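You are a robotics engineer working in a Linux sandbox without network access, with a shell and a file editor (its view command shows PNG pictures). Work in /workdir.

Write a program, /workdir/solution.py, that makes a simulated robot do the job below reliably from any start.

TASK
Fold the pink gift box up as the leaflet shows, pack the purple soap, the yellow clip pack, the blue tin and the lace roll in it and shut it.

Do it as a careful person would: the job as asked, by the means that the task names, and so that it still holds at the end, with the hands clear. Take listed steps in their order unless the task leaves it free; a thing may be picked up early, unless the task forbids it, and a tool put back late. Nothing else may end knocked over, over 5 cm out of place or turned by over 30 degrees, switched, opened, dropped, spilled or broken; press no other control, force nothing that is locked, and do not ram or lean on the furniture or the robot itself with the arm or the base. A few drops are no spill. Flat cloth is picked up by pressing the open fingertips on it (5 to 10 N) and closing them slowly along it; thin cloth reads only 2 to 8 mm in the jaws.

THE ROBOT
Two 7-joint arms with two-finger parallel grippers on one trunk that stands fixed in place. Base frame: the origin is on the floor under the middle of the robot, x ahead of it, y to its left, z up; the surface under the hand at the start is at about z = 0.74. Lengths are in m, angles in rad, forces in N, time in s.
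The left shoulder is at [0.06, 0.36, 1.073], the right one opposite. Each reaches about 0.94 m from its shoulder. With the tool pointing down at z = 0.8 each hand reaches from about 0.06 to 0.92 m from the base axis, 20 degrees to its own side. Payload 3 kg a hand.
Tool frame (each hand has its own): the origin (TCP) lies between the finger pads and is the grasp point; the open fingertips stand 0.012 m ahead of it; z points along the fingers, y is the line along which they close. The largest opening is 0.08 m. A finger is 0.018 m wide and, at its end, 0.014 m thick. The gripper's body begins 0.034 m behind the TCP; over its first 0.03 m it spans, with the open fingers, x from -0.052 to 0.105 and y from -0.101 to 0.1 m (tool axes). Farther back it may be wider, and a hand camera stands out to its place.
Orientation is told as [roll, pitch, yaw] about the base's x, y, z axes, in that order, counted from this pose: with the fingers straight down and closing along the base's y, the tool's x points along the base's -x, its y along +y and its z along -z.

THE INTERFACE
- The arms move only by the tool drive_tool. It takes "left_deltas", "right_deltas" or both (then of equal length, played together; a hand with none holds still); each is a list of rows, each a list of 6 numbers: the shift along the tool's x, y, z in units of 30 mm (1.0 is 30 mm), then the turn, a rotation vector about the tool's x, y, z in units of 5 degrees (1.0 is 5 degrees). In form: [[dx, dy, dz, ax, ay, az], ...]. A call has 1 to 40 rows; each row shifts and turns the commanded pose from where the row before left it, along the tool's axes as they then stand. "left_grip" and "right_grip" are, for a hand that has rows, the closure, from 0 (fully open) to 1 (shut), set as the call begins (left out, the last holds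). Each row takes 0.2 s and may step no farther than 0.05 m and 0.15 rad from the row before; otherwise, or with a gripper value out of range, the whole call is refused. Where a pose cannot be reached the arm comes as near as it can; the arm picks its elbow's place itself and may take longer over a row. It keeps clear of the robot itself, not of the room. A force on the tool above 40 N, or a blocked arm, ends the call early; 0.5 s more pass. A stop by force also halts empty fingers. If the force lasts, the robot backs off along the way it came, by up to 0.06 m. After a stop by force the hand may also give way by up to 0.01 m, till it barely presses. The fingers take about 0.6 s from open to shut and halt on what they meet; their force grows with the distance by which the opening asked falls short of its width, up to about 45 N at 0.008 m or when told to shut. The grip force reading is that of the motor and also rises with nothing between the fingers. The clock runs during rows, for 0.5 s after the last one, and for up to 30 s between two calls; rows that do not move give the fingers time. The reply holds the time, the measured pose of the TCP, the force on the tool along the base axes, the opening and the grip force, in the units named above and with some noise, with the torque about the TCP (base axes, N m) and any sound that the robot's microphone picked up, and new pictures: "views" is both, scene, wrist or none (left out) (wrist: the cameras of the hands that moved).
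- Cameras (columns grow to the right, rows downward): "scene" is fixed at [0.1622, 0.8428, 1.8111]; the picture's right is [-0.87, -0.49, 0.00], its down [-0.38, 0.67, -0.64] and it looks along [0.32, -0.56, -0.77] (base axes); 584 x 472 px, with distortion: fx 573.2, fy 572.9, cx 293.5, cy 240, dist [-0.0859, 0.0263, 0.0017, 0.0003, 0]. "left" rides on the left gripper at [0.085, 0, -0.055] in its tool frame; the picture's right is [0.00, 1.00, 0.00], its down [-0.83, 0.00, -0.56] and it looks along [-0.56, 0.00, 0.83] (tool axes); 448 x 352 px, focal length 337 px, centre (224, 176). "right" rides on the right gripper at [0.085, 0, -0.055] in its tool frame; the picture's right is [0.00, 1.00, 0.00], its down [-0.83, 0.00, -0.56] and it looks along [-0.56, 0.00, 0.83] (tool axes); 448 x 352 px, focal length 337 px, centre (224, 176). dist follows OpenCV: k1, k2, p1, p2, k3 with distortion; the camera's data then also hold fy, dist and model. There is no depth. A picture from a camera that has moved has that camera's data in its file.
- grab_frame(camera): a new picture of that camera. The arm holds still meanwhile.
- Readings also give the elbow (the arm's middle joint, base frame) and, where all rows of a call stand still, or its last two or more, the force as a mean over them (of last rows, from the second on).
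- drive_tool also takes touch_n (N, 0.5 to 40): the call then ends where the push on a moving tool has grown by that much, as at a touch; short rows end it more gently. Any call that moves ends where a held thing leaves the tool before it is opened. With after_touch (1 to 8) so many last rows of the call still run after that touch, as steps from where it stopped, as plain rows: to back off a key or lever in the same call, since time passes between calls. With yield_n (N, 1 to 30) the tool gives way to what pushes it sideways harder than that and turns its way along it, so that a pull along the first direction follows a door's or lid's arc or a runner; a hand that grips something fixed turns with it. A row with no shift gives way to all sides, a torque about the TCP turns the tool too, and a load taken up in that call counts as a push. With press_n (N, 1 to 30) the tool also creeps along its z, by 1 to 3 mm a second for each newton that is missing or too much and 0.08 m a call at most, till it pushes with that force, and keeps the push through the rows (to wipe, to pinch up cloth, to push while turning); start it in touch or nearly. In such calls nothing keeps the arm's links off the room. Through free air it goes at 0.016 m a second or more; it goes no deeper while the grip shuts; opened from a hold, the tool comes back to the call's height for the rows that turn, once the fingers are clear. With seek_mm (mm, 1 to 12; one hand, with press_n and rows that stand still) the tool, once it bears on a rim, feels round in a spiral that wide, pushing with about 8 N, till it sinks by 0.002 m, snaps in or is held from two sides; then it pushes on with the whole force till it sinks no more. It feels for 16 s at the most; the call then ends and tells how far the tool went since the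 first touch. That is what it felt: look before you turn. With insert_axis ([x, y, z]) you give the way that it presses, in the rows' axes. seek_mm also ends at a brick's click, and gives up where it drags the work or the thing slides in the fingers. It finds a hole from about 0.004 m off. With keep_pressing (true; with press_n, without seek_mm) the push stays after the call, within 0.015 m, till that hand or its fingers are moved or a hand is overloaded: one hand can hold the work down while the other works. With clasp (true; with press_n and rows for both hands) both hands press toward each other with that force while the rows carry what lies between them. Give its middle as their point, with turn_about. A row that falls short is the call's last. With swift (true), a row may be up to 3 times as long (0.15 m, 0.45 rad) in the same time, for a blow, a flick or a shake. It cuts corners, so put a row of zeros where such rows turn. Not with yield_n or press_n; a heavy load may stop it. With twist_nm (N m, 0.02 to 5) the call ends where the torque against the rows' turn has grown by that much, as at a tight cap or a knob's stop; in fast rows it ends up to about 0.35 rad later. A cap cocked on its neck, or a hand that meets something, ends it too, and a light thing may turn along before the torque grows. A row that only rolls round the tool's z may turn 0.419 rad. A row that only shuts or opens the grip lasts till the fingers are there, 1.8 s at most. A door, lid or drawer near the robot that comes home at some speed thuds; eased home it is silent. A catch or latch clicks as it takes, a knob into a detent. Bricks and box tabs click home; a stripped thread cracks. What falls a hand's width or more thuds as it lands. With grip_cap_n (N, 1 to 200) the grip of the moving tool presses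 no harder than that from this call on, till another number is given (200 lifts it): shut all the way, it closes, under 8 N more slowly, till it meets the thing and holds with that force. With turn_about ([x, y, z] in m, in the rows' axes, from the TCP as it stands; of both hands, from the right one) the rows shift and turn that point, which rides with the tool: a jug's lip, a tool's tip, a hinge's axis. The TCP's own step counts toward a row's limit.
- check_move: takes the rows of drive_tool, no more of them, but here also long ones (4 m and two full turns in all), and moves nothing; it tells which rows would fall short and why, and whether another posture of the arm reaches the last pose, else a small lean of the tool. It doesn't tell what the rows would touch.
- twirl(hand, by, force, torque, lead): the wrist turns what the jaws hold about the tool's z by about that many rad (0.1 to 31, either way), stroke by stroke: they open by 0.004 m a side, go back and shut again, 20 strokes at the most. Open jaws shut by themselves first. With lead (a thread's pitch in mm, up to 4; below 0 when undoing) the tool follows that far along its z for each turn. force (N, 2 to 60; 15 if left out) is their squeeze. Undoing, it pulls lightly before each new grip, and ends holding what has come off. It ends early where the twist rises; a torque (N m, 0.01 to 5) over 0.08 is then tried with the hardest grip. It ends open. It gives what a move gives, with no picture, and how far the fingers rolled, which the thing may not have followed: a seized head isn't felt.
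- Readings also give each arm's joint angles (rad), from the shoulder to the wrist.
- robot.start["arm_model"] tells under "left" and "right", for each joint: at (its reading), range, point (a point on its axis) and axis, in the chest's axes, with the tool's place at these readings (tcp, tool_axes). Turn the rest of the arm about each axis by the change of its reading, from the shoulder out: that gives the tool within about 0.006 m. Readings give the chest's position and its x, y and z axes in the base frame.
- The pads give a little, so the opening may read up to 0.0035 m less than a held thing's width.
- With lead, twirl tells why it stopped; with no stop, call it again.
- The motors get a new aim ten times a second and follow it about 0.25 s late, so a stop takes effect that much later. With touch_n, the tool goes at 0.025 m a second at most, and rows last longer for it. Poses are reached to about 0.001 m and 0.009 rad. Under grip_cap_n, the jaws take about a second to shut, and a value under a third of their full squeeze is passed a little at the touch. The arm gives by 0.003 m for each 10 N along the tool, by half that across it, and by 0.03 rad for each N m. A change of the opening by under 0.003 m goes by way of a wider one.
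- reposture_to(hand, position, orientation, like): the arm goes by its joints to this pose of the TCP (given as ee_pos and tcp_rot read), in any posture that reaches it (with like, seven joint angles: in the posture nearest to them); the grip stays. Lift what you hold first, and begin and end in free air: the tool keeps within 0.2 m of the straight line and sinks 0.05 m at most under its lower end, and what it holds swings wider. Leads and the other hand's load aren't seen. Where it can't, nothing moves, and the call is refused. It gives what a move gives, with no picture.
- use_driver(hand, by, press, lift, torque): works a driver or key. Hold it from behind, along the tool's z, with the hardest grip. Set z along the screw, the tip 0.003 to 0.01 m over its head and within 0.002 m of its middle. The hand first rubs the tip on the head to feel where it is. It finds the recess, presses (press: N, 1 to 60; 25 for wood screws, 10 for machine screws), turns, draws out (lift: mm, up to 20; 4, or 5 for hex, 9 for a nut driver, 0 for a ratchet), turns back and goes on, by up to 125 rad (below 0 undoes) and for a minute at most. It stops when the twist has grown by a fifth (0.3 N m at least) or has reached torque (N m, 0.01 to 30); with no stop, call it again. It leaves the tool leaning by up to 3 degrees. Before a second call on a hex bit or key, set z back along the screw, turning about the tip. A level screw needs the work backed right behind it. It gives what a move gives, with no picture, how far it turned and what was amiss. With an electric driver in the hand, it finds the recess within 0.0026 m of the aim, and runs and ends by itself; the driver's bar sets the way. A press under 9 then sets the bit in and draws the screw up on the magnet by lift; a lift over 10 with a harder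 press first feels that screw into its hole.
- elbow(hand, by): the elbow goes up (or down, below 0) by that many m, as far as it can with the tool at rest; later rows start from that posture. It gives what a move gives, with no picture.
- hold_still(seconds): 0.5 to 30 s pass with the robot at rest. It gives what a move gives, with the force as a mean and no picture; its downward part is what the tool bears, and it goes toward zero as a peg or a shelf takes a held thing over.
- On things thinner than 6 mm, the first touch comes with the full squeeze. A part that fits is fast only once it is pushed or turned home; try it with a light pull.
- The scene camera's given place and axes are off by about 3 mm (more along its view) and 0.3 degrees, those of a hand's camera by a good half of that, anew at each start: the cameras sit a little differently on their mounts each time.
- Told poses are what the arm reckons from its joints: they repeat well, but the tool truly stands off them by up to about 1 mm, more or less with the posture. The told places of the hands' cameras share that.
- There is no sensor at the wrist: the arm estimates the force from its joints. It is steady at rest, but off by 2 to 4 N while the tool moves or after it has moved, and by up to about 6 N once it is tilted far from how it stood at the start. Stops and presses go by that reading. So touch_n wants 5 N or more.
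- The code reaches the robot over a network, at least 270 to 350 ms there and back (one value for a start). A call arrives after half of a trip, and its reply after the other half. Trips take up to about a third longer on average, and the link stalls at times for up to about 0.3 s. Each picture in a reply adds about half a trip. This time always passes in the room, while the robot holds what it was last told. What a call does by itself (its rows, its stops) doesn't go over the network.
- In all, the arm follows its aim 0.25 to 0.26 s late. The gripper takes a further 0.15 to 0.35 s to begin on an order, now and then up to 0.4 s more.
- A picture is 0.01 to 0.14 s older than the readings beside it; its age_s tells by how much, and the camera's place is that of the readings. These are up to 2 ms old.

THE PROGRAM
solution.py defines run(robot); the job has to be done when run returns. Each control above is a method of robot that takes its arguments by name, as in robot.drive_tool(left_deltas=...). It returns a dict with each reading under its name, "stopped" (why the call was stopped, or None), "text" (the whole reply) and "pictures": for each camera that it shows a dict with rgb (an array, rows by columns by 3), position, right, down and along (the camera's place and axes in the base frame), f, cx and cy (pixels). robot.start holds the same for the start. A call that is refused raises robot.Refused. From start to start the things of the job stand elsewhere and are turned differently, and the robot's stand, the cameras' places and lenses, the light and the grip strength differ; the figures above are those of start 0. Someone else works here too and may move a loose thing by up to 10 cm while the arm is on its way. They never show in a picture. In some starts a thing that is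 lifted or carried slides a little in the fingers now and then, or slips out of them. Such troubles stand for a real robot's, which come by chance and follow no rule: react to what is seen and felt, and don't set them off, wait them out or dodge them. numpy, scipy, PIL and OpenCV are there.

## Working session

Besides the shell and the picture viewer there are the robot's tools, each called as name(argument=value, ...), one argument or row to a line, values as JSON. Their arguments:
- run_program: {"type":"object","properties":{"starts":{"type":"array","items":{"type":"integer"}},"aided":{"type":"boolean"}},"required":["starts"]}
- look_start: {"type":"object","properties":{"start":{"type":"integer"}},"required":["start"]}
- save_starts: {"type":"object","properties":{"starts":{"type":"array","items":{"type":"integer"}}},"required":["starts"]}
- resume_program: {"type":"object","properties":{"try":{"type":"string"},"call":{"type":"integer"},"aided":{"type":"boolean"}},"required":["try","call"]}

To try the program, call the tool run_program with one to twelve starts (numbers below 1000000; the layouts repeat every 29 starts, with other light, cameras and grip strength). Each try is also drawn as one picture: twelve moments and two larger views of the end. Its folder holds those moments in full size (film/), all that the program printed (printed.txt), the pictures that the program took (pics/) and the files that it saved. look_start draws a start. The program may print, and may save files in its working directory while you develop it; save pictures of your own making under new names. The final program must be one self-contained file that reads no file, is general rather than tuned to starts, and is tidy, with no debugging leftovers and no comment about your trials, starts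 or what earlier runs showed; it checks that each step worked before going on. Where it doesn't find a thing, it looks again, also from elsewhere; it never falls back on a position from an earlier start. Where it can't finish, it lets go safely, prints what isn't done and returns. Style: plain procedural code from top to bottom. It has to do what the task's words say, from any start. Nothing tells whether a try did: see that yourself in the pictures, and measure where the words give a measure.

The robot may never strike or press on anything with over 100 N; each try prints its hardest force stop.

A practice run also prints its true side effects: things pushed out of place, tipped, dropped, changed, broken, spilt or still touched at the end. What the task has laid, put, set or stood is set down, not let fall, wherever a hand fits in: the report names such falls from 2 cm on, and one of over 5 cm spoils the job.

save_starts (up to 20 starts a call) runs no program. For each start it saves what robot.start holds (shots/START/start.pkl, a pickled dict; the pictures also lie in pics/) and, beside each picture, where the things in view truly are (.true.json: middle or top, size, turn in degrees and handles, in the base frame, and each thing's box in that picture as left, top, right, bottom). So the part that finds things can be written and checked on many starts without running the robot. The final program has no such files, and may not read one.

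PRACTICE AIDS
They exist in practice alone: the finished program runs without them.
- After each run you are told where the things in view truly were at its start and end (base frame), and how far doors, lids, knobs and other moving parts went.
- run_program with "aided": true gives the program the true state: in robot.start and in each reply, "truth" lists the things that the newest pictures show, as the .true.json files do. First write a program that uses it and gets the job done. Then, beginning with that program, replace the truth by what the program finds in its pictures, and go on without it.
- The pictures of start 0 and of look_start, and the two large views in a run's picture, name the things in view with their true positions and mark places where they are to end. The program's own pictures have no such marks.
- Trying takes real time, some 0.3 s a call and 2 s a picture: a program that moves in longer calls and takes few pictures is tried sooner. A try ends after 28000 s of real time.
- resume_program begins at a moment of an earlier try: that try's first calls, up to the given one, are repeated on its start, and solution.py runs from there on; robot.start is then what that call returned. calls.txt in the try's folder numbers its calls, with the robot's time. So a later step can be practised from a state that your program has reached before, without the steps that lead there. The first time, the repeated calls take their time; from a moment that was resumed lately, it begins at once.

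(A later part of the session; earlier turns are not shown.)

View /workdir/tmp/m0.png

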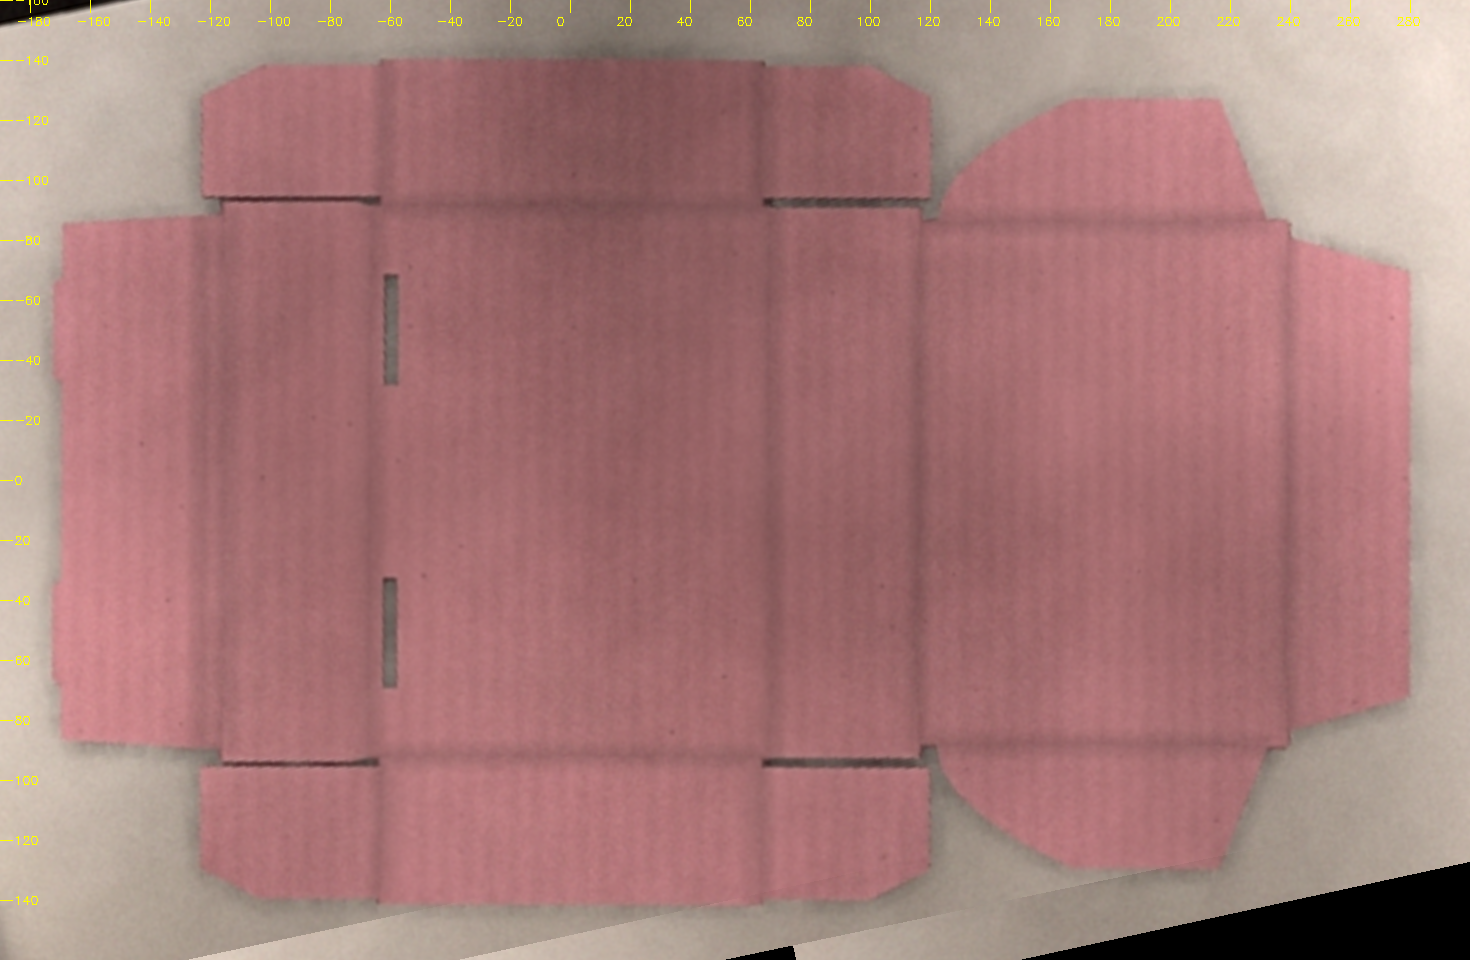

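```bash
cd /workdir; pip list 2>/dev/null | head -40
cat > lib0.py <<'E'
import numpy as np, cv2, pickle
from scipy.spatial.transform import Rotation as Rot
np.set_printoptions(precision=1,suppress=True,linewidth=200)
R0=np.diag([-1.,1.,-1.])
def Rz(a): return Rot.from_euler('z',a,degrees=True).as_matrix()
def Ry(a): return Rot.from_euler('y',a,degrees=True).as_matrix()
def Rx(a): return Rot.from_euler('x',a,degrees=True).as_matrix()
def pose(r,h):
    return np.array(r[h+'_ee_pos']), Rot.from_euler('xyz',r[h+'_tcp_rot']).as_matrix()@R0
def rows_between(p,R,q,Q,step=0.04,turn=0.13,n=None):
    rv=Rot.from_matrix(R.T@Q).as_rotvec()
    if n is None: n=max(1,int(np.ceil(max(np.linalg.norm(q-p)/step,np.linalg.norm(rv)/turn))))
    out=[];Rk=R
    dR=Rot.from_rotvec(rv/n).as_matrix()
    for k in range(n):
        out.append(list(Rk.T@(q-p)/n/0.03)+list(np.degrees(rv/n)/5)); Rk=Rk@dR
    return out
def rpy(r,p,y): return Rot.from_euler('xyz',[r,p,y],degrees=True).as_matrix()@R0
class G: pass
def init(robot):
    G.robot=robot; G.r=robot.start; G.T={}
    upd()
def upd():
    tr=G.r.get('truth')
    if tr:
        if isinstance(tr,dict): tr=tr.get('things',tr)
        G.new=[t['name'] for t in tr]
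        for t in tr: G.T[t['name']]=t
def setbox(c=None,yaw=None):
    b=G.T['pink gift box']
    G.c=np.array([*(b['centre'][:2] if c is None else c),0.74]); G.B=Rz(b['yaw'] if yaw is None else yaw)
def W(u,v,z): return G.c+G.B@np.array([u,v,z])/1000
def tip(u,v,z,yaw=0,pitch=0,roll=0,at=(0,0,12)):
    Q=G.B@rpy(roll,pitch,yaw); return W(u,v,z)-Q@np.array(at)/1000,Q
def show(tag=''):
    s=f"{tag} t={G.r['time']:.1f}"
    for h in ('left','right'):
        p,R=pose(G.r,h); s+=f" | {h[0]} {G.B.T@(p+R[:,2]*0.012-G.c)*1000} F{G.B.T@np.array(G.r[h+'_wrist_force'])} o{G.r[h+'_opening']*1000:.1f}"
    if G.r['stopped']: s+=' STOP '+str(G.r['stopped'])
    for l in G.r['text'].split('\n'):
        if 'sound' in l or 'heard' in l or 'click' in l: s+=' '+l
    print(s)
def ang(tag='',cam='scene'):
    r=G.robot.grab_frame(camera=cam); G.r=dict(G.r,**r); upd()
    b=G.T['pink gift box']
    print('   ',tag,b['centre'],b['yaw'],b['tilt'],{k[14:]:round(G.T[k]['now']) for k in G.new if 'now' in G.T[k]})
def go(left=None,right=None,step=0.04,turn=0.13,tag='',hold=0,**k):
    rows={}
    paths={h:(w if isinstance(w,list) else [w]) for h,w in (('left',left),('right',right)) if w is not None}
    cur={h:pose(G.r,h) for h in paths}
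    for i in range(max(len(w) for w in paths.values())):
        tg={h:w[min(i,len(w)-1)] for h,w in paths.items()}
        n=max(len(rows_between(*cur[h],*tg[h],step,turn)) for h in paths)
        for h in paths:
            rows.setdefault(h,[]).extend(rows_between(*cur[h],*tg[h],n=n)); cur[h]=tg[h]
    for h in rows: rows[h]+=[[0]*6]*hold
    N=len(next(iter(rows.values())))
    for a in range(0,N,40):
        G.r=G.robot.drive_tool(**{h+'_deltas':v[a:a+40] for h,v in rows.items()},**k); upd()
        if G.r['stopped']: break
    show(tag); return G.r
def still(h,n=2,tag='',**k):
    G.r=G.robot.drive_tool(**{h+'_deltas':[[0]*6]*n},**k); upd(); show(tag); return G.r
E
cat > e1.py <<'E'
def run(robot):
    init(robot); setbox((0.4897,0.182),-12)
    print(type(robot.start['truth']))
    go(left=tip(150,60,150,0,20),right=tip(0,-100,150,0,-15),left_grip=1,right_grip=1)
    go(left=tip(165,0,12,0,0))
    go(left=tip(165,0,-5,0,0),step=0.001,touch_n=5,tag='touch table')
    print(G.r['text'])
    still('left',3)
    still('left',3)
    go(left=tip(165,0,0.7,0,0),step=0.001,hold=3)
    go(right=tip(-20,0,12,0,-15,at=(9,0,12)),tag='holder')
    print(G.r['text'])
    still('right',10,press_n=12,keep_pressing=True)
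    print(G.r['text'])
    ang()
    for u in (153,151,150,149,148):
        go(left=tip(u,0,0.7),step=0.001,hold=3,tag='push')
    for u,z in ((147.5,3),(147,6),(146,10),(144,15)):
        go(left=tip(u,0,z),step=0.001,hold=3,tag='lift'); ang()
    ang(cam='left');ang(cam='right')
E
cat lib0.py e1.py > solution.py
```

```text
(no output)
```

run_program(
  starts=[0],
  aided=true,
)

```text
start 0: the program ran to its end; ended at 55 s after 25 calls; force stops 0; side effects: gift box is still touched; gift box right side is still touched; picture: runs/005_start0/film.png
truly, at the start (base frame, m): pink gift box middle [0.49, 0.182, 0.741], turned -12.0 degrees; purple soap middle [0.723, -0.079, 0.757], turned -89.0 degrees; pink gift box inside top [0.49, 0.184, 0.743], turned -12.0 degrees; yellow clip pack middle [0.725, -0.163, 0.756], turned -89.0 degrees; blue tin middle [0.634, -0.165, 0.757], turned -89.0 degrees; lace roll middle [0.632, -0.081, 0.757], turned -89.0 degrees; pink gift box front wall middle [0.47, 0.093, 0.741], turned to -0.0 degrees (shut 90.0, open 0.0); board of goods middle [0.681, -0.122, 0.744], turned -89.0 degrees; pink gift box wall top middle [0.464, 0.065, 0.741], turned to -0.0 degrees (shut 90.0, open 0.0); pink gift box right side middle [0.603, 0.158, 0.741], turned to 0.0 degrees (shut 90.0, open 0.0); pink gift box back wall middle [0.509, 0.271, 0.741], turned to -0.0 degrees (shut 90.0, open 0.0); pink gift box right front ear middle [0.584, 0.067, 0.741], turned to -0.0 degrees (shut 90.0, open 0.0); pink gift box inner wall middle [0.459, 0.039, 0.741], turned to -0.0 degrees (shut 90.0, open 0.0); pink gift box left side middle [0.376, 0.206, 0.741], turned to 0.0 degrees (shut 90.0, open 0.0); pink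 gift box right back ear middle [0.622, 0.246, 0.741], turned to 0.0 degrees (shut 90.0, open 0.0); pink gift box left front ear middle [0.357, 0.116, 0.741], turned to -0.0 degrees (shut 90.0, open 0.0)
truly, at the end (base frame, m): pink gift box middle [0.488, 0.185, 0.741], turned -12.0 degrees; purple soap middle [0.723, -0.079, 0.757], turned -89.0 degrees; pink gift box inside top [0.488, 0.186, 0.743], turned -12.0 degrees; yellow clip pack middle [0.725, -0.163, 0.756], turned -89.0 degrees; pink gift box right side middle [0.6, 0.16, 0.748], turned to 15.3 degrees (shut 90.0, open 0.0); pink gift box back wall middle [0.507, 0.274, 0.741], turned to 0.0 degrees (shut 90.0, open 0.0); pink gift box front wall middle [0.468, 0.096, 0.741], turned to 0.0 degrees (shut 90.0, open 0.0); pink gift box right front ear middle [0.58, 0.07, 0.748], turned to 0.0 degrees (shut 90.0, open 0.0); pink gift box right back ear middle [0.62, 0.249, 0.748], turned to 0.0 degrees (shut 90.0, open 0.0); pink gift box left side middle [0.374, 0.21, 0.742], turned to 0.1 degrees (shut 90.0, open 0.0); pink gift box wall top middle [0.462, 0.068, 0.742], turned to -0.0 degrees (shut 90.0, open 0.0); pink gift box left back ear middle [0.394, 0.298, 0.742], turned to 0.1 degrees (shut 90.0, open 0.0); pink gift box left front ear middle [0.354, 0.119, 0.742], turned to -0.0 degrees (shut 90.0, open 0.0); pink gift box inner wall middle [0.456, 0.042, 0.742], turned to -0.0 degrees (shut 90.0, open 0.0); pink gift box lid middle [0.526, 0.358, 0.742], turned to -0.0 degrees (shut 90.0, open 0.0); pink gift box right lid wing middle [0.629, 0.338, 0.742], turned to -0.0 degrees (shut 90.0, open 0.0)
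truly, parts that move: pink gift box front wall turns from 90 (shut) to 0 (open) degrees: -0 at the start, -0 to -0 on the way, 0 at the end; pink gift box wall top turns from 90 (shut) to 0 (open) degrees: -0 at the start, -0 to -0 on the way, -0 at the end; pink gift box right side turns from 90 (shut) to 0 (open) degrees: 0 at the start, 0 to 15.3 on the way, 15.3 at the end; pink gift box back wall turns from 90 (shut) to 0 (open) degrees: -0 at the start, -0 to -0 on the way, 0 at the end; pink gift box right front ear turns from 90 (shut) to 0 (open) degrees: -0 at the start, -0 to -0 on the way, 0 at the end; pink gift box inner wall turns from 90 (shut) to 0 (open) degrees: -0 at the start, -0 to -0 on the way, -0 at the end; pink gift box left side turns from 90 (shut) to 0 (open) degrees: 0 at the start, 0 to 0.1 on the way, 0.1 at the end; pink gift box right back ear turns from 90 (shut) to 0 (open) degrees: 0 at the start, 0 to 0.1 on the way, 0 at the end
1, 1.0]]
     [0.491, 0.183, 0.741] -12.0 0 {'right side': 0, 'back wall': 0, 'front wall': 0, 'right back ear': 0, 'left side': 0, 'right front ear': 0, 'wall top': 0, 'left front ear': 0, 'inner wall': 0, 'lid': 0}
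push t=35.1 | l [152.7   1.4   0.6] F[-0.2  1.1 -0.1] o0.0 | r [-7.7  2.5  5.5] F[-2. -1. 11.] o0.0
push t=37.1 | l [150.8  -0.3   0.9] F[-0.   0.6 -1. ] o0.0 | r [-7.7  2.5  5.5] F[-2.3 -0.7 11.2] o0.0
push t=38.7 | l [150.4   0.1   0.8] F[ 1.9  1.4 -1.9] o0.0 | r [-7.7  2.5  5.5] F[-2.7 -1.3 11. ] o0.0
push t=40.5 | l [150.4   0.4   1.1] F[ 3.4  0.7 -0.8] o0.0 | r [-7.8  2.6  5.4] F[-2.1 -2.2 12.4] o0.0
push t=42.5 | l [148.8   0.3   1.5] F[ 6.7  0.5 -1. ] o0.0 | r [-8.5  2.6  5.4] F[-3.9 -2.6 10.4] o0.0
lift t=44.6 | l [147.8  -0.    3.2] F[ 8.9  0.4 -1.7] o0.0 | r [-9.2  2.9  5.3] F[-6.1 -1.6 11.3] o0.0
     [0.489, 0.184, 0.741] -12.0 0 {'right side': 3, 'back wall': 0, 'front wall': 0, 'right front ear': 0, 'right back ear': 0, 'left side': 0, 'wall top': 0, 'left back ear': 0, 'left front ear': 0, 'inner wall': 0}
lift t=47.1 | l [147.6   0.    4.8] F[ 7.9  0.4 -2.4] o0.0 | r [-9.4  2.9  5.3] F[-5.6 -2.1 11.3] o0.0
     [0.489, 0.184, 0.741] -12.0 0 {'right side': 5, 'back wall': 0, 'front wall': 0, 'right front ear': 0, 'right back ear': 0, 'left side': 0, 'wall top': 0, 'left back ear': 0, 'left front ear': 0, 'inner wall': 0}
lift t=50.2 | l [145.9  -0.2  10.8] F[ 9.1 -0.1 -2.7] o0.0 | r [-10.2   3.2   5.3] F[-6.4 -1.9 10.8] o0.0
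     [0.488, 0.185, 0.741] -12.0 0 {'right side': 12, 'back wall': 0, 'front wall': 0, 'right front ear': 0, 'right back ear': 0, 'left side': 0, 'wall top': 0, 'left back ear': 0, 'left front ear': 0, 'inner wall': 0}
lift t=53.1 | l [144.7  -0.4  15.1] F[ 9.6 -0.4 -1.8] o0.0 | r [-10.3   3.2   5.3] F[-7.3 -2.1 10.7] o0.0
     [0.488, 0.185, 0.741] -12.0 0 {'right side': 15, 'back wall': 0, 'front wall': 0, 'right front ear': 0, 'right back ear': 0, 'left side': 0, 'wall top': 0, 'left back ear': 0, 'left front ear': 0, 'inner wall': 0}
     [0.488, 0.185, 0.741] -12.0 0 {'right side': 15, 'back wall': 0, 'front wall': 0, 'right front ear': 0, 'right back ear': 0, 'left side': 0, 'wall top': 0, 'left back ear': 0, 'left front ear': 0, 'inner wall': 0, 'lid': 0}
     [0.488, 0.185, 0.741] -12.0 0 {'right side': 15, 'back wall': 0, 'front wall': 0, 'right front ear': 0, 'right back ear': 0, 'left side': 0, 'wall top': 0, 'left back ear': 0, 'left front ear': 0, 'inner wall': 0, 'lid': 0, 'right lid wing': 0}
```

```bash
cd /workdir; grep -v "joint angles\|elbow\|chest" runs/005_start0/printed.txt | head -70 | cut -c1-260; ls runs/005_start0/film
```

```text
<class 'list'>
 t=3.5 | l [150.1  58.7 149.6] F[1.3 1.1 2.6] o0.0 | r [  -0.5 -100.7  150.1] F[ 0.4 -1.3  1.2] o0.0
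 t=5.8 | l [161.9  11.2  35.5] F[0.4 0.7 0.1] o0.0 | r [  -0.3 -100.6  150. ] F[ 0.  -1.9  0.5] o0.0
touch table t=17.8 | l [164.7   2.9  10.2] F[-0.4 -0.1  0.4] o0.0 | r [  -0.3 -100.6  150. ] F[-0.2 -1.7 -0.6] o0.0
time: 17.8
left_ee_pos: [0.6517, 0.1505, 0.7622]
left_tcp_rot: [0.0, 0.023, -0.208]
left_wrist_force: [-0.4, 0.0, 0.4]
left_ft_torque: [-0.08, -0.1, 0.02]
left_opening: 0.0
left_grasp_force: 32.7
right_ee_pos: [0.4655, 0.0843, 0.9016]
right_tcp_rot: [-0.004, -0.26, -0.208]
right_wrist_force: [-0.5, -1.6, -0.6]
right_ft_torque: [0.19, -0.05, 0.11]
right_opening: 0.0
right_grasp_force: 34.6
left joints allow a turn about the tool's z of: [4.363, -0.524]
 t=19.2 | l [164.7   2.9  10.2] F[-0.4 -0.2  0.5] o0.0 | r [  -0.3 -100.6  150. ] F[-0.1 -1.9 -1.1] o0.0
 t=20.6 | l [164.7   2.9  10.2] F[-0.2 -0.4  0.3] o0.0 | r [  -0.3 -100.6  150. ] F[ 0.3 -1.9 -1. ] o0.0
 t=24.0 | l [164.7   2.9  10.2] F[-0.3 -0.2  0.1] o0.0 | r [  -0.3 -100.6  150. ] F[-0.1 -0.7 -1.2] o0.0
holder t=25.9 | l [164.3   2.2   9.6] F[-0.3 -0.4  0.4] o0.0 | r [-11.1   0.7  14.8] F[ 0.6 -1.7  1.2] o0.0
time: 25.9
left_ee_pos: [0.6511, 0.1499, 0.7616]
left_tcp_rot: [0.0, 0.023, -0.208]
left_wrist_force: [-0.4, -0.3, 0.4]
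left_ft_torque: [0.03, 0.24, 0.02]
left_opening: 0.0
left_grasp_force: 32.8
right_ee_pos: [0.476, 0.1857, 0.7664]
right_tcp_rot: [-0.005, -0.26, -0.209]
right_wrist_force: [0.2, -1.8, 1.2]
right_ft_torque: [0.22, -0.09, 0.22]
right_opening: 0.0
right_grasp_force: 35.3
right joints allow a turn about the tool's z of: [1.222, -5.411]
 t=28.7 | l [164.2   2.2   9.6] F[-0.4  0.   0.2] o0.0 | r [-7.9  2.2  5.4] F[-3.4 -4.3 11.6] o0.0
time: 28.7
left_ee_pos: [0.651, 0.15, 0.7616]
left_tcp_rot: [0.0, 0.023, -0.208]
left_wrist_force: [-0.4, 0.1, 0.2]
left_mean force: [-0.53, -0.03, 0.12]
left_ft_torque: [-0.03, 0.1, 0.17]
left_opening: 0.0
left_grasp_force: 32.8
right_ee_pos: [0.4793, 0.1864, 0.757]
right_tcp_rot: [0.005, -0.265, -0.209]
right_wrist_force: [-4.2, -3.5, 11.6]
right_mean force: [-3.1, -3.1, 9.26]
right_still pressing with: 12
right_ft_torque: [0.07, -0.15, 0.06]
right_opening: 0.0
right_grasp_force: 35.0
right joints allow a turn about the tool's z of: [1.222, -5.411]
     [0.491, 0.183, 0.741] -12.0 0 {'right side': 0, 'back wall': 0, 'front wall': 0, 'right back ear': 0, 'left side': 0, 'right front ear': 0, 'wall top': 0, 'left front ear': 0, 'inner wall': 0, 'lid': 0}
push t=35.1 | l [152.7   1.4   0.6] F[-0.2  1.1 -0.1] o0.0 | r [-7.7  2.5  5.5] F[-2. -1. 11.] o0.0
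push t=37.1 | l [150.8  -0.3   0.9] F[-0.   0.6 -1. ] o0.0 | r [-7.7  2.5  5.5] F[-2.3 -0.7 11.2] o0.0
push t=38.7 | l [150.4   0.1   0.8] F[ 1.9  1.4 -1.9] o0.0 | r [-7.7  2.5  5.5] F[-2.7 -1.3 11. ] o0.0
push t=40.5 | l [150.4   0.4   1.1] F[ 3.4  0.7 -0.8] o0.0 | r [-7.8  2.6  5.4] F[-2.1 -2.2 12.4] o0.0
push t=42.5 | l [148.8   0.3   1.5] F[ 6.7  0.5 -1. ] o0.0 | r [-8.5  2.6  5.4] F[-3.9 -2.6 10.4] o0.0
lift t=44.6 | l [147.8  -0.    3.2] F[ 8.9  0.4 -1.7] o0.0 | r [-9.2  2.9  5.3] F[-6.1 -1.6 11.3] o0.0
     [0.489, 0.184, 0.741] -12.0 0 {'right side': 3, 'back wall': 0, 'front wall': 0, 'right front ear': 0, 'right back ear': 0, 'left side': 0, 'wall top': 0, 'left back ear': 0, 'left front ear': 0, 'inner wall': 0}
lift t=47.1 | l [147.6   0.    4.8] F[ 7.9  0.4 -2.4] o0.0 | r [-9.4  2.9  5.3] F[-5.6 -2.1 11.3] o0.0
     [0.489, 0.184, 0.741] -12.0 0 {'right side': 5, 'back wall': 0, 'front wall': 0, 'right front ear': 0, 'right back ear': 0, 'left side': 0, 'wall top': 0, 'left back ear': 0, 'left front ear': 0, 'inner wall': 0}
lift t=50.2 | l [145.9  -0.2  10.8] F[ 9.1 -0.1 -2.7] o0.0 | r [-10.2   3.2   5.3] F[-6.4 -1.9 10.8] o0.0
     [0.488, 0.185, 0.741] -12.0 0 {'right side': 12, 'back wall': 0, 'front wall': 0, 'right front ear': 0, 'right back ear': 0, 'left side': 0, 'wall top': 0, 'left back ear': 0, 'left front ear': 0, 'inner wall': 0}
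lift t=53.1 | l [144.7  -0.4  15.1] F[ 9.6 -0.4 -1.8] o0.0 | r [-10.3   3.2   5.3] F[-7.3 -2.1 10.7] o0.0
     [0.488, 0.185, 0.741] -12.0 0 {'right side': 15, 'back wall': 0, 'front wall': 0, 'right front ear': 0, 'right back ear': 0, 'left side': 0, 'wall top': 0, 'left back ear': 0, 'left front ear': 0, 'inner wall': 0}
     [0.488, 0.185, 0.741] -12.0 0 {'right side': 15, 'back wall': 0, 'front wall': 0, 'right front ear': 0, 'right back ear': 0, 'left side': 0, 'wall top': 0, 'left back ear': 0, 'left front ear': 0, 'inner wall': 0, 'lid': 0}
     [0.488, 0.185, 0.741] -12.0 0 {'right side': 15, 'back wall': 0, 'front wall': 0, 'right front ear': 0, 'right back ear': 0, 'left side': 0, 'wall top': 0, 'left back ear': 0, 'left front ear': 0, 'inner wall': 0, 'lid': 0, 'right lid wing': 0}
00_0s.png
01_6s.png
02_16s.png
03_24s.png
04_29s.png
05_35s.png
06_41s.png
07_45s.png
08_47s.png
09_50s.png
10_53s.png
11_55s.png
```

View /workdir/runs/005_start0/film.png

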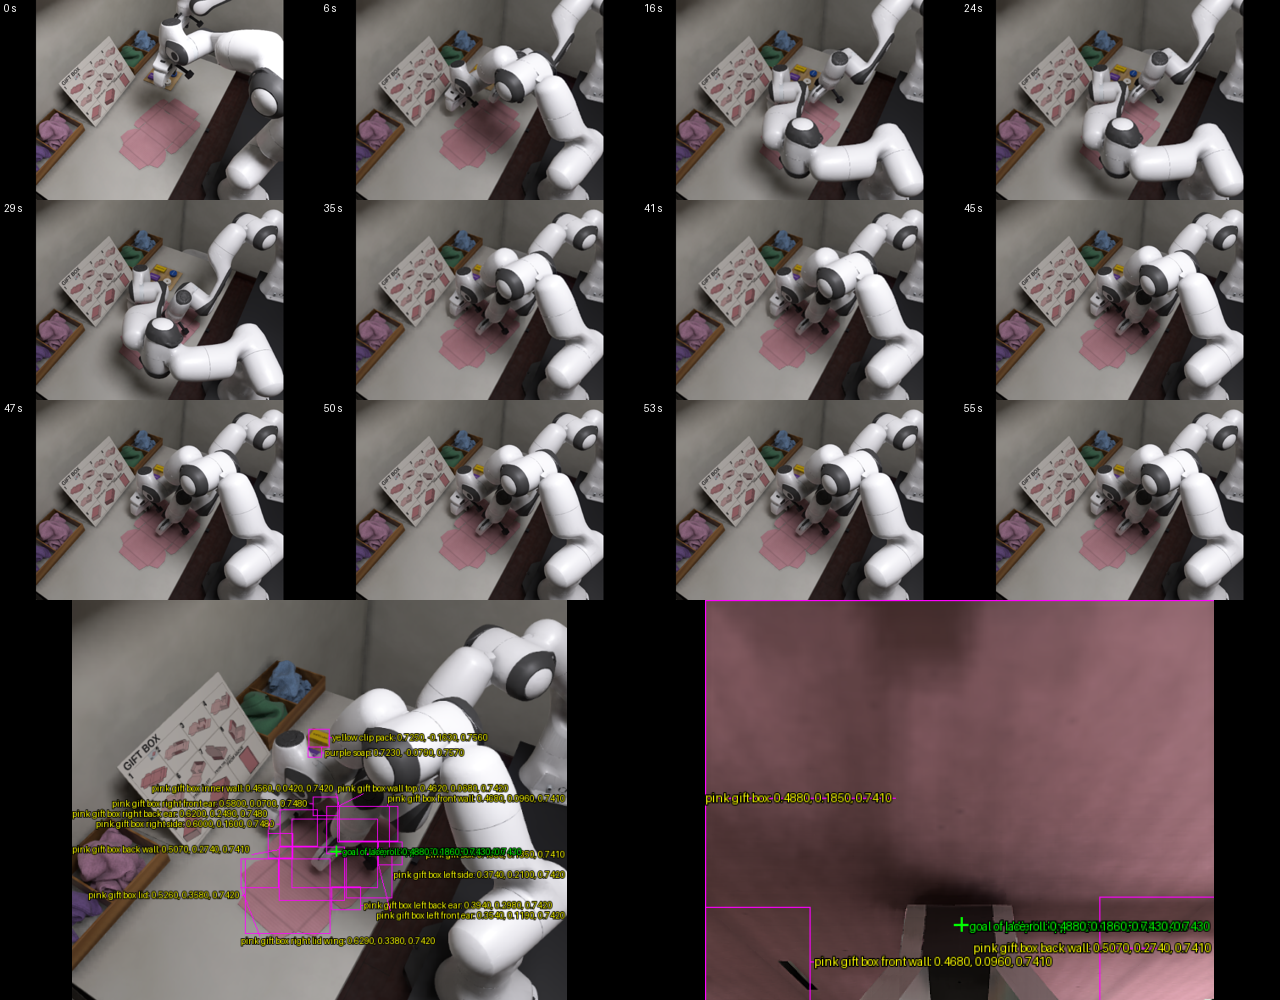

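```bash
cd /workdir; grep "joint angles\|elbow" runs/005_start0/printed.txt | head; cat > e1.py <<'E'
def J(): print('      ',np.round(G.r['left_joint angles'],2).tolist(),G.r['left_elbow'],np.round(G.r['right_joint angles'],2).tolist(),G.r['right_elbow'])
def chk(h,t):
    r=G.robot.check_move(**{h+'_deltas':rows_between(*pose(G.r,h),*t)}); print('CHK',r['text'][:600], [k for k in r])
def run(robot):
    init(robot); setbox((0.4897,0.182),-12)
    go(left=tip(150,60,150,0,20),right=tip(0,-400,250,0,0),left_grip=1,right_grip=1);J()
    chk('left',tip(165,0,12,0,0))
    go(left=tip(165,0,12,0,0));J()
    go(left=tip(165,0,-5,0,0),step=0.001,touch_n=5,tag='touch table');J()
    print(G.r['text'])
    still('left',3)
    still('left',3)
    go(left=tip(165,0,-2,0,0),step=0.001,hold=3)
    still('left',3)
    still('left',3)
    go(left=tip(165,0,5,0,0),step=0.003,hold=3)
    go(left=tip(50,0,10,0,0),hold=3)
    go(left=tip(50,0,-5,0,0),step=0.001,touch_n=5,tag='touch card');J()
    still('left',3)
    go(left=tip(50,0,100,0,0),hold=3)
    for v in (-300,-260,-220,-200,-180):
        chk('right',tip(50,v,100,0,0))
        go(right=tip(50,v,100,0,0),hold=1);J()
    go(right=tip(50,-300,100,0,0),hold=1);J()
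    go(left=tip(50,0,100,-90,0),right=tip(50,-300,100,90,0),hold=1);J()
    ang(cam='left');ang(cam='right');ang()
    for v in (-200,-160,-130,-110,-90,-70):
        chk('right',tip(50,v,100,90,0))
        go(right=tip(50,v,100,90,0),hold=1);J()
    ang()
E
cat lib0.py e1.py > solution.py
```

```text
left_joint angles: [-0.675, 1.426, 1.246, 1.754, -1.463, 1.243, 0.824]
left_elbow: [0.3559, 0.4971, 1.093]
right_joint angles: [0.653, 0.358, 0.215, 2.094, -0.525, 0.635, 1.475]
right_elbow: [0.1968, -0.2329, 1.341]
left_joint angles: [-0.675, 1.426, 1.244, 1.756, -1.463, 1.241, 0.826]
left_elbow: [0.3559, 0.4971, 1.093]
right_joint angles: [0.819, 0.84, 0.143, 1.662, -0.609, 0.625, 1.613]
right_elbow: [0.25, -0.1412, 1.2229]
left_joint angles: [-0.675, 1.426, 1.244, 1.756, -1.463, 1.241, 0.826]
left_elbow: [0.3559, 0.4971, 1.093]
```

run_program(
  starts=[0],
  aided=true,
)

```text
start 0: the program ran to its end; ended at 52 s after 42 calls; force stops 0; side effects: none; picture: runs/006_start0/film.png
truly, at the start (base frame, m): pink gift box middle [0.49, 0.182, 0.741], turned -12.0 degrees; purple soap middle [0.723, -0.079, 0.757], turned -89.0 degrees; pink gift box inside top [0.49, 0.184, 0.743], turned -12.0 degrees; yellow clip pack middle [0.725, -0.163, 0.756], turned -89.0 degrees; blue tin middle [0.634, -0.165, 0.757], turned -89.0 degrees; lace roll middle [0.632, -0.081, 0.757], turned -89.0 degrees; pink gift box front wall middle [0.47, 0.093, 0.741], turned to -0.0 degrees (shut 90.0, open 0.0); board of goods middle [0.681, -0.122, 0.744], turned -89.0 degrees; pink gift box wall top middle [0.464, 0.065, 0.741], turned to -0.0 degrees (shut 90.0, open 0.0); pink gift box right side middle [0.603, 0.158, 0.741], turned to 0.0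 degrees (shut 90.0, open 0.0); pink gift box back wall middle [0.509, 0.271, 0.741], turned to -0.0 degrees (shut 90.0, open 0.0); pink gift box right front ear middle [0.584, 0.067, 0.741], turned to -0.0 degrees (shut 90.0, open 0.0); pink gift box inner wall middle [0.459, 0.039, 0.741], turned to -0.0 degrees (shut 90.0, open 0.0); pink gift box left side middle [0.376, 0.206, 0.741], turned to 0.0 degrees (shut 90.0, open 0.0); pink gift box right back ear middle [0.622, 0.246, 0.741], turned to 0.0 degrees (shut 90.0, open 0.0); pink gift box left front ear middle [0.357, 0.116, 0.741], turned to -0.0 degrees (shut 90.0, open 0.0)
truly, at the end (base frame, m): pink gift box middle [0.49, 0.182, 0.741], turned -12.0 degrees; purple soap middle [0.723, -0.079, 0.757], turned -89.0 degrees; pink gift box inside top [0.49, 0.184, 0.743], turned -12.0 degrees; pink gift box wall top middle [0.465, 0.065, 0.741], turned to -0.0 degrees (shut 90.0, open 0.0); pink gift box front wall middle [0.47, 0.093, 0.741], turned to -0.0 degrees (shut 90.0, open 0.0); pink gift box inner wall middle [0.459, 0.039, 0.741], turned to -0.0 degrees (shut 90.0, open 0.0); pink gift box right side middle [0.603, 0.158, 0.742], turned to 0.0 degrees (shut 90.0, open 0.0); pink gift box right front ear middle [0.584, 0.067, 0.742], turned to -0.0 degrees (shut 90.0, open 0.0); pink gift box back wall middle [0.509, 0.271, 0.741], turned to 0.0 degrees (shut 90.0, open 0.0); pink gift box right back ear middle [0.622, 0.246, 0.742], turned to 0.0 degrees (shut 90.0, open 0.0); pink gift box left side middle [0.376, 0.206, 0.741], turned to 0.0 degrees (shut 90.0, open 0.0); pink gift box left front ear middle [0.357, 0.116, 0.741], turned to -0.0 degrees (shut 90.0, open 0.0); pink gift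 box lid middle [0.527, 0.355, 0.741], turned to -0.0 degrees (shut 90.0, open 0.0); pink gift box right lid wing middle [0.63, 0.336, 0.741], turned to 0.0 degrees (shut 90.0, open 0.0); pink gift box left back ear middle [0.395, 0.295, 0.742], turned to 0.0 degrees (shut 90.0, open 0.0); pink gift box left lid wing middle [0.425, 0.38, 0.741], turned to 0.0 degrees (shut 90.0, open 0.0)
truly, parts that move: pink gift box front wall turns from 90 (shut) to 0 (open) degrees: -0 at the start, -0 to -0 on the way, -0 at the end; pink gift box wall top turns from 90 (shut) to 0 (open) degrees: -0 at the start, -0 to -0 on the way, -0 at the end; pink gift box right side turns from 90 (shut) to 0 (open) degrees: 0 at the start, 0 to 0 on the way, 0 at the end; pink gift box back wall turns from 90 (shut) to 0 (open) degrees: -0 at the start, -0 to -0 on the way, 0 at the end; pink gift box right front ear turns from 90 (shut) to 0 (open) degrees: -0 at the start, -0 to -0 on the way, -0 at the end; pink gift box inner wall turns from 90 (shut) to 0 (open) degrees: -0 at the start, -0 to -0 on the way, -0 at the end; pink gift box left side turns from 90 (shut) to 0 (open) degrees: 0 at the start, 0 to 0 on the way, 0 at the end; pink gift box right back ear turns from 90 (shut) to 0 (open) degrees: 0 at the start, 0 to 0 on the way, 0 at the end
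6, 0.29, 0.3, 2.35, -0.18, 0.52, -1.28] [0.2251, 0.326, 1.353] [0.21, 0.4, 0.43, 2.21, -0.3, 0.59, -0.5] [0.2398, -0.2861, 1.335]
CHK every row is in reach ['stopped', 'text', 'every row is in reach', 'truth', 'pictures']
 t=45.2 | l [49.7  0.5 99.9] F[1.  0.3 0. ] o0.0 | r [  50.3 -159.7  100.2] F[ 0.7 -1.3  0.7] o0.0
       [0.06, 0.29, 0.3, 2.35, -0.18, 0.52, -1.28] [0.2251, 0.326, 1.353] [0.27, 0.47, 0.43, 2.09, -0.32, 0.64, -0.45] [0.2543, -0.2701, 1.3198]
CHK every row is in reach ['stopped', 'text', 'every row is in reach', 'truth', 'pictures']
 t=46.8 | l [49.8  0.5 99.9] F[ 0.5 -0.1 -0.1] o0.0 | r [  49.5 -130.6  100.6] F[ 0.1 -2.   0.6] o0.0
       [0.06, 0.29, 0.3, 2.35, -0.18, 0.52, -1.28] [0.2251, 0.326, 1.353] [0.32, 0.52, 0.42, 2.01, -0.33, 0.67, -0.41] [0.2611, -0.2579, 1.3092]
CHK every row is in reach ['stopped', 'text', 'every row is in reach', 'truth', 'pictures']
 t=48.3 | l [49.6  0.4 99.9] F[ 0.5 -0.9 -1. ] o0.0 | r [  50.6 -109.8   99.9] F[-0.2 -1.9 -0.2] o0.0
       [0.06, 0.29, 0.3, 2.35, -0.18, 0.52, -1.28] [0.2251, 0.326, 1.353] [0.35, 0.57, 0.42, 1.93, -0.34, 0.72, -0.4] [0.2679, -0.2478, 1.2978]
CHK right hand would fall short: row 1 (row 1: the arm would meet the other arm; short by 0.02 m and 0.0 rad; no clear posture reaches the last pose from here; it does with the tool turned by [0.052, 0.262, 0.0] rad about the base axes) ['stopped', 'text', 'right hand would fall short', 'truth', 'pictures']
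 t=49.6 | l [49.7  0.1 99.9] F[ 0.3 -0.9 -1.1] o0.0 | r [  50.5 -109.8   99.7] F[-0.1 -1.6 -0.1] o0.0
       [0.06, 0.29, 0.3, 2.35, -0.18, 0.52, -1.28] [0.2251, 0.326, 1.353] [0.35, 0.57, 0.42, 1.93, -0.34, 0.71, -0.4] [0.2679, -0.2478, 1.2978]
CHK right hand would fall short: row 1 (row 1: the arm would meet the other arm; short by 0.04 m and 0.0 rad; no clear posture reaches the last pose from here; it does with the tool turned by [0.227, 0.14, 0.0] rad about the base axes) ['stopped', 'text', 'right hand would fall short', 'truth', 'pictures']
 t=51.0 | l [49.8  0.1 99.9] F[ 0.5 -1.  -1.2] o0.0 | r [  50.5 -109.8   99.7] F[ 0.  -1.1  0.2] o0.0
       [0.06, 0.29, 0.3, 2.35, -0.18, 0.52, -1.28] [0.2251, 0.326, 1.353] [0.35, 0.57, 0.42, 1.93, -0.34, 0.71, -0.4] [0.2679, -0.2478, 1.2978]
     [0.49, 0.182, 0.741] -12.0 0 {'wall top': 0, 'front wall': 0, 'inner wall': 0, 'right side': 0, 'right front ear': 0, 'back wall': 0, 'right back ear': 0, 'left side': 0, 'left front ear': 0, 'lid': 0, 'right lid wing': 0, 'left back ear': 0}
```

```bash
cd /workdir; grep -v "^left_\|^right_\|^chest" runs/006_start0/printed.txt | head -52 | cut -c1-330; ls runs/006_start0/pics | grep png; python3 - <<'E'
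import cv2,glob,numpy as np
f=sorted(glob.glob('runs/006_start0/pics/*.png'))[3:]
ims=[cv2.resize(cv2.imread(x),(730,590),interpolation=cv2.INTER_CUBIC) for x in f]
cv2.imwrite('tmp/m0.png',np.vstack([np.hstack(ims[:2]),np.hstack(ims[2:4])]))
E
```

```text
 t=2.1 | l [149.6  59.9 149. ] F[ 2.1 -0.1 -0.6] o0.0 | r [  -0.2 -400.9  250. ] F[-0.3 -0.4  0.1] o0.0
       [0.22, 0.58, 0.03, 1.63, 0.0, 1.27, 0.04] [0.2969, 0.3039, 1.2907] [0.23, -0.44, 0.19, 2.7, 0.1, 0.87, 0.54] [-0.0022, -0.3589, 1.394]
CHK every row is in reach ['stopped', 'text', 'every row is in reach', 'truth', 'pictures']
 t=4.1 | l [165.1   0.   12.8] F[ 1.9 -0.7 -0.5] o0.0 | r [   0.1 -400.9  250. ] F[ 0.1 -0.8 -0.8] o0.0
       [0.32, 0.72, 0.03, 1.88, -0.04, 0.55, 0.16] [0.3162, 0.274, 1.257] [0.23, -0.44, 0.18, 2.7, 0.1, 0.87, 0.54] [-0.0022, -0.3589, 1.394]
touch table t=8.3 | l [165.1  -0.1   0.5] F[ 1.6 -0.5 -0.7] o0.0 | r [   0.1 -400.7  250. ] F[-0.  -1.2  0. ] o0.0 STOP stopped in row 17 (left hand): the force on the tool changed by as much as was asked; the commanded pose now lies on the row's line, as far along as the tool got
       [0.32, 0.75, 0.03, 1.87, -0.04, 0.53, 0.16] [0.321, 0.2721, 1.249] [0.23, -0.44, 0.18, 2.7, 0.1, 0.87, 0.54] [-0.0011, -0.359, 1.394]
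time: 8.3
left joints allow a turn about the tool's z of: [4.363, -2.443]
stopped in row 17 (left hand): the force on the tool changed by as much as was asked; the commanded pose now lies on the row's line, as far along as the tool got
 t=9.7 | l [165.3  -0.    0.4] F[ 1.7 -0.6 -0.7] o0.0 | r [   0.1 -400.7  250. ] F[-0.4 -1.2  0. ] o0.0
 t=11.1 | l [165.3  -0.    0.4] F[ 1.4 -0.5 -0.8] o0.0 | r [   0.1 -400.7  250. ] F[-0.1 -1.3  0.2] o0.0
 t=13.2 | l [165.2   0.    0.4] F[ 2.  -1.8  2.9] o0.0 | r [   0.  -400.7  250. ] F[-0.3 -0.7 -0.2] o0.0
 t=14.6 | l [165.2   0.    0.4] F[ 1.9 -1.9  2.9] o0.0 | r [   0.  -400.7  250. ] F[-0.  -0.8 -0.4] o0.0
 t=16.0 | l [165.2   0.    0.4] F[ 1.9 -1.8  2.9] o0.0 | r [   0.  -400.7  250. ] F[-0.3 -1.1 -0.5] o0.0
 t=17.8 | l [164.6   0.3   2.3] F[ 1.8 -0.2 -1.7] o0.0 | r [   0.1 -400.7  250. ] F[ 0.4 -1.3 -0.1] o0.0
 t=19.8 | l [49.3 -0.1 10.3] F[ 0.8 -1.7  0.3] o0.0 | r [   0.1 -400.7  250. ] F[-0.2 -1.2  0.1] o0.0
touch card t=22.8 | l [49.5 -0.1  3.3] F[ 0.7 -1.2 -0.5] o0.0 | r [   0.1 -400.7  250. ] F[0.5 0.  0.2] o0.0 STOP stopped in row 10 (left hand): the force on the tool changed by as much as was asked; the commanded pose now lies on the row's line, as far along as the tool got
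       [0.34, 0.53, 0.03, 2.3, -0.04, 0.31, 0.2] [0.2771, 0.2801, 1.3031] [0.23, -0.44, 0.18, 2.7, 0.1, 0.87, 0.54] [-0.0011, -0.359, 1.394]
 t=24.2 | l [49.5 -0.1  3.3] F[ 0.8 -1.  -0.7] o0.0 | r [   0.1 -400.7  250. ] F[ 0.1  0.2 -0.1] o0.0
 t=26.2 | l [50.5 -0.5 99.9] F[ 1.4 -0.1  0.8] o0.0 | r [   0.1 -400.6  250. ] F[ 0.8 -1.6  1.5] o0.0
CHK every row is in reach ['stopped', 'text', 'every row is in reach', 'truth', 'pictures']
 t=28.5 | l [50.6 -0.4 99.9] F[1.8 0.7 1.6] o0.0 | r [  49.5 -300.2   99.7] F[-0.1 -1.   0.3] o0.0
       [0.34, 0.28, 0.04, 2.35, -0.04, 0.52, 0.2] [0.2171, 0.3021, 1.3531] [0.25, 0.22, 0.26, 2.47, -0.13, 0.47, 0.82] [0.1958, -0.304, 1.3649]
CHK every row is in reach ['stopped', 'text', 'every row is in reach', 'truth', 'pictures']
 t=30.3 | l [50.5 -0.5 99.9] F[1.9 0.6 1.3] o0.0 | r [  50.6 -259.5  101. ] F[-0.4 -1.2  0.4] o0.0
       [0.34, 0.28, 0.04, 2.35, -0.04, 0.52, 0.2] [0.2171, 0.3021, 1.3531] [0.3, 0.27, 0.26, 2.38, -0.14, 0.5, 0.89] [0.2081, -0.2922, 1.3561]
CHK every row is in reach ['stopped', 'text', 'every row is in reach', 'truth', 'pictures']
 t=31.8 | l [50.1 -0.6 99.5] F[ 1.4 -0.2  0.4] o0.0 | r [  50.4 -220.    99.7] F[ 0.2 -0.1  0.5] o0.0
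       [0.34, 0.28, 0.04, 2.35, -0.04, 0.51, 0.2] [0.2171, 0.3021, 1.3531] [0.35, 0.34, 0.27, 2.27, -0.16, 0.55, 0.95] [0.2229, -0.2771, 1.3439]
CHK every row is in reach ['stopped', 'text', 'every row is in reach', 'truth', 'pictures']
 t=33.3 | l [50.8  2.5 99.4] F[ 1.5  9.8 -0.8] o0.0 | r [  50.3 -201.9   99.7] F[ 0.2 -9.2  1.6] o0.0
       [0.31, 0.28, 0.05, 2.35, 0.0, 0.51, 0.16] [0.218, 0.3048, 1.353] [0.37, 0.37, 0.27, 2.23, -0.17, 0.55, 0.98] [0.2268, -0.271, 1.3389]
CHK every row is in reach ['stopped', 'text', 'every row is in reach', 'truth', 'pictures']
 t=34.9 | l [51.4  8.9 98.5] F[-1.9 28.5 -2.6] o0.0 | r [  53.2 -185.9   99.6] F[  2.7 -27.3   2.2] o0.0
       [0.26, 0.28, 0.08, 2.35, 0.08, 0.5, 0.08] [0.22, 0.3102, 1.3532] [0.37, 0.39, 0.28, 2.21, -0.15, 0.51, 0.98] [0.2322, -0.268, 1.3352]
 t=36.5 | l [ 51.   -0.8 100.1] F[-0.4  0.6 -0.3] o0.0 | r [  47.4 -292.1  108.6] F[-0.1 -1.1  0.2] o0.0
       [0.33, 0.28, 0.04, 2.35, -0.03, 0.52, 0.19] [0.2169, 0.302, 1.3529] [0.31, 0.21, 0.23, 2.42, -0.18, 0.58, 0.89] [0.193, -0.298, 1.3651]
 t=40.1 | l [ 49.6   0.6 100. ] F[1.4 0.7 0.5] o0.0 | r [  50.3 -299.8   99.7] F[-0.1 -0.6  0.1] o0.0
       [0.06, 0.29, 0.3, 2.35, -0.18, 0.52, -1.28] [0.2251, 0.326, 1.353] [0.05, 0.23, 0.44, 2.46, -0.22, 0.48, -0.69] [0.204, -0.3181, 1.3629]
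     [0.49, 0.182, 0.741] -12.0 0 {'right side': 0, 'back wall': 0, 'front wall': 0, 'right back ear': 0, 'right front ear': 0, 'wall top': 0, 'inner wall': 0, 'left side': 0, 'lid': 0, 'right lid wing': 0}
     [0.49, 0.182, 0.741] -12.0 0 {'right side': 0, 'back wall': 0, 'front wall': 0, 'right back ear': 0, 'right front ear': 0, 'wall top': 0, 'inner wall': 0, 'left side': 0, 'lid': 0, 'right lid wing': 0, 'left back ear': 0}
     [0.49, 0.182, 0.741] -12.0 0 {'right side': 0, 'back wall': 0, 'front wall': 0, 'right back ear': 0, 'right front ear': 0, 'wall top': 0, 'inner wall': 0, 'left side': 0, 'lid': 0, 'right lid wing': 0, 'left back ear': 0}
CHK every row is in reach ['stopped', 'text', 'every row is in reach', 'truth', 'pictures']
 t=43.5 | l [ 49.6   0.6 100. ] F[1.  0.6 0.7] o0.0 | r [  49.3 -200.    99.6] F[ 0.9 -0.7 -0.8] o0.0
       [0.06, 0.29, 0.3, 2.35, -0.18, 0.52, -1.28] [0.2251, 0.326, 1.353] [0.21, 0.4, 0.43, 2.21, -0.3, 0.59, -0.5] [0.2398, -0.2861, 1.335]
CHK every row is in reach ['stopped', 'text', 'every row is in reach', 'truth', 'pictures']
 t=45.2 | l [49.7  0.5 99.9] F[1.  0.3 0. ] o0.0 | r [  50.3 -159.7  100.2] F[ 0.7 -1.3  0.7] o0.0
       [0.06, 0.29, 0.3, 2.35, -0.18, 0.52, -1.28] [0.2251, 0.326, 1.353] [0.27, 0.47, 0.43, 2.09, -0.32, 0.64, -0.45] [0.2543, -0.2701, 1.3198]
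CHK every row is in reach ['stopped', 'text', 'every row is in reach', 'truth', 'pictures']
 t=46.8 | l [49.8  0.5 99.9] F[ 0.5 -0.1 -0.1] o0.0 | r [  49.5 -130.6  100.6] F[ 0.1 -2.   0.6] o0.0
       [0.06, 0.29, 0.3, 2.35, -0.18, 0.52, -1.28] [0.2251, 0.326, 1.353] [0.32, 0.52, 0.42, 2.01, -0.33, 0.67, -0.41] [0.2611, -0.2579, 1.3092]
000_left.png
000_right.png
000_scene.png
033_left.png
034_right.png
035_scene.png
049_scene.png
```

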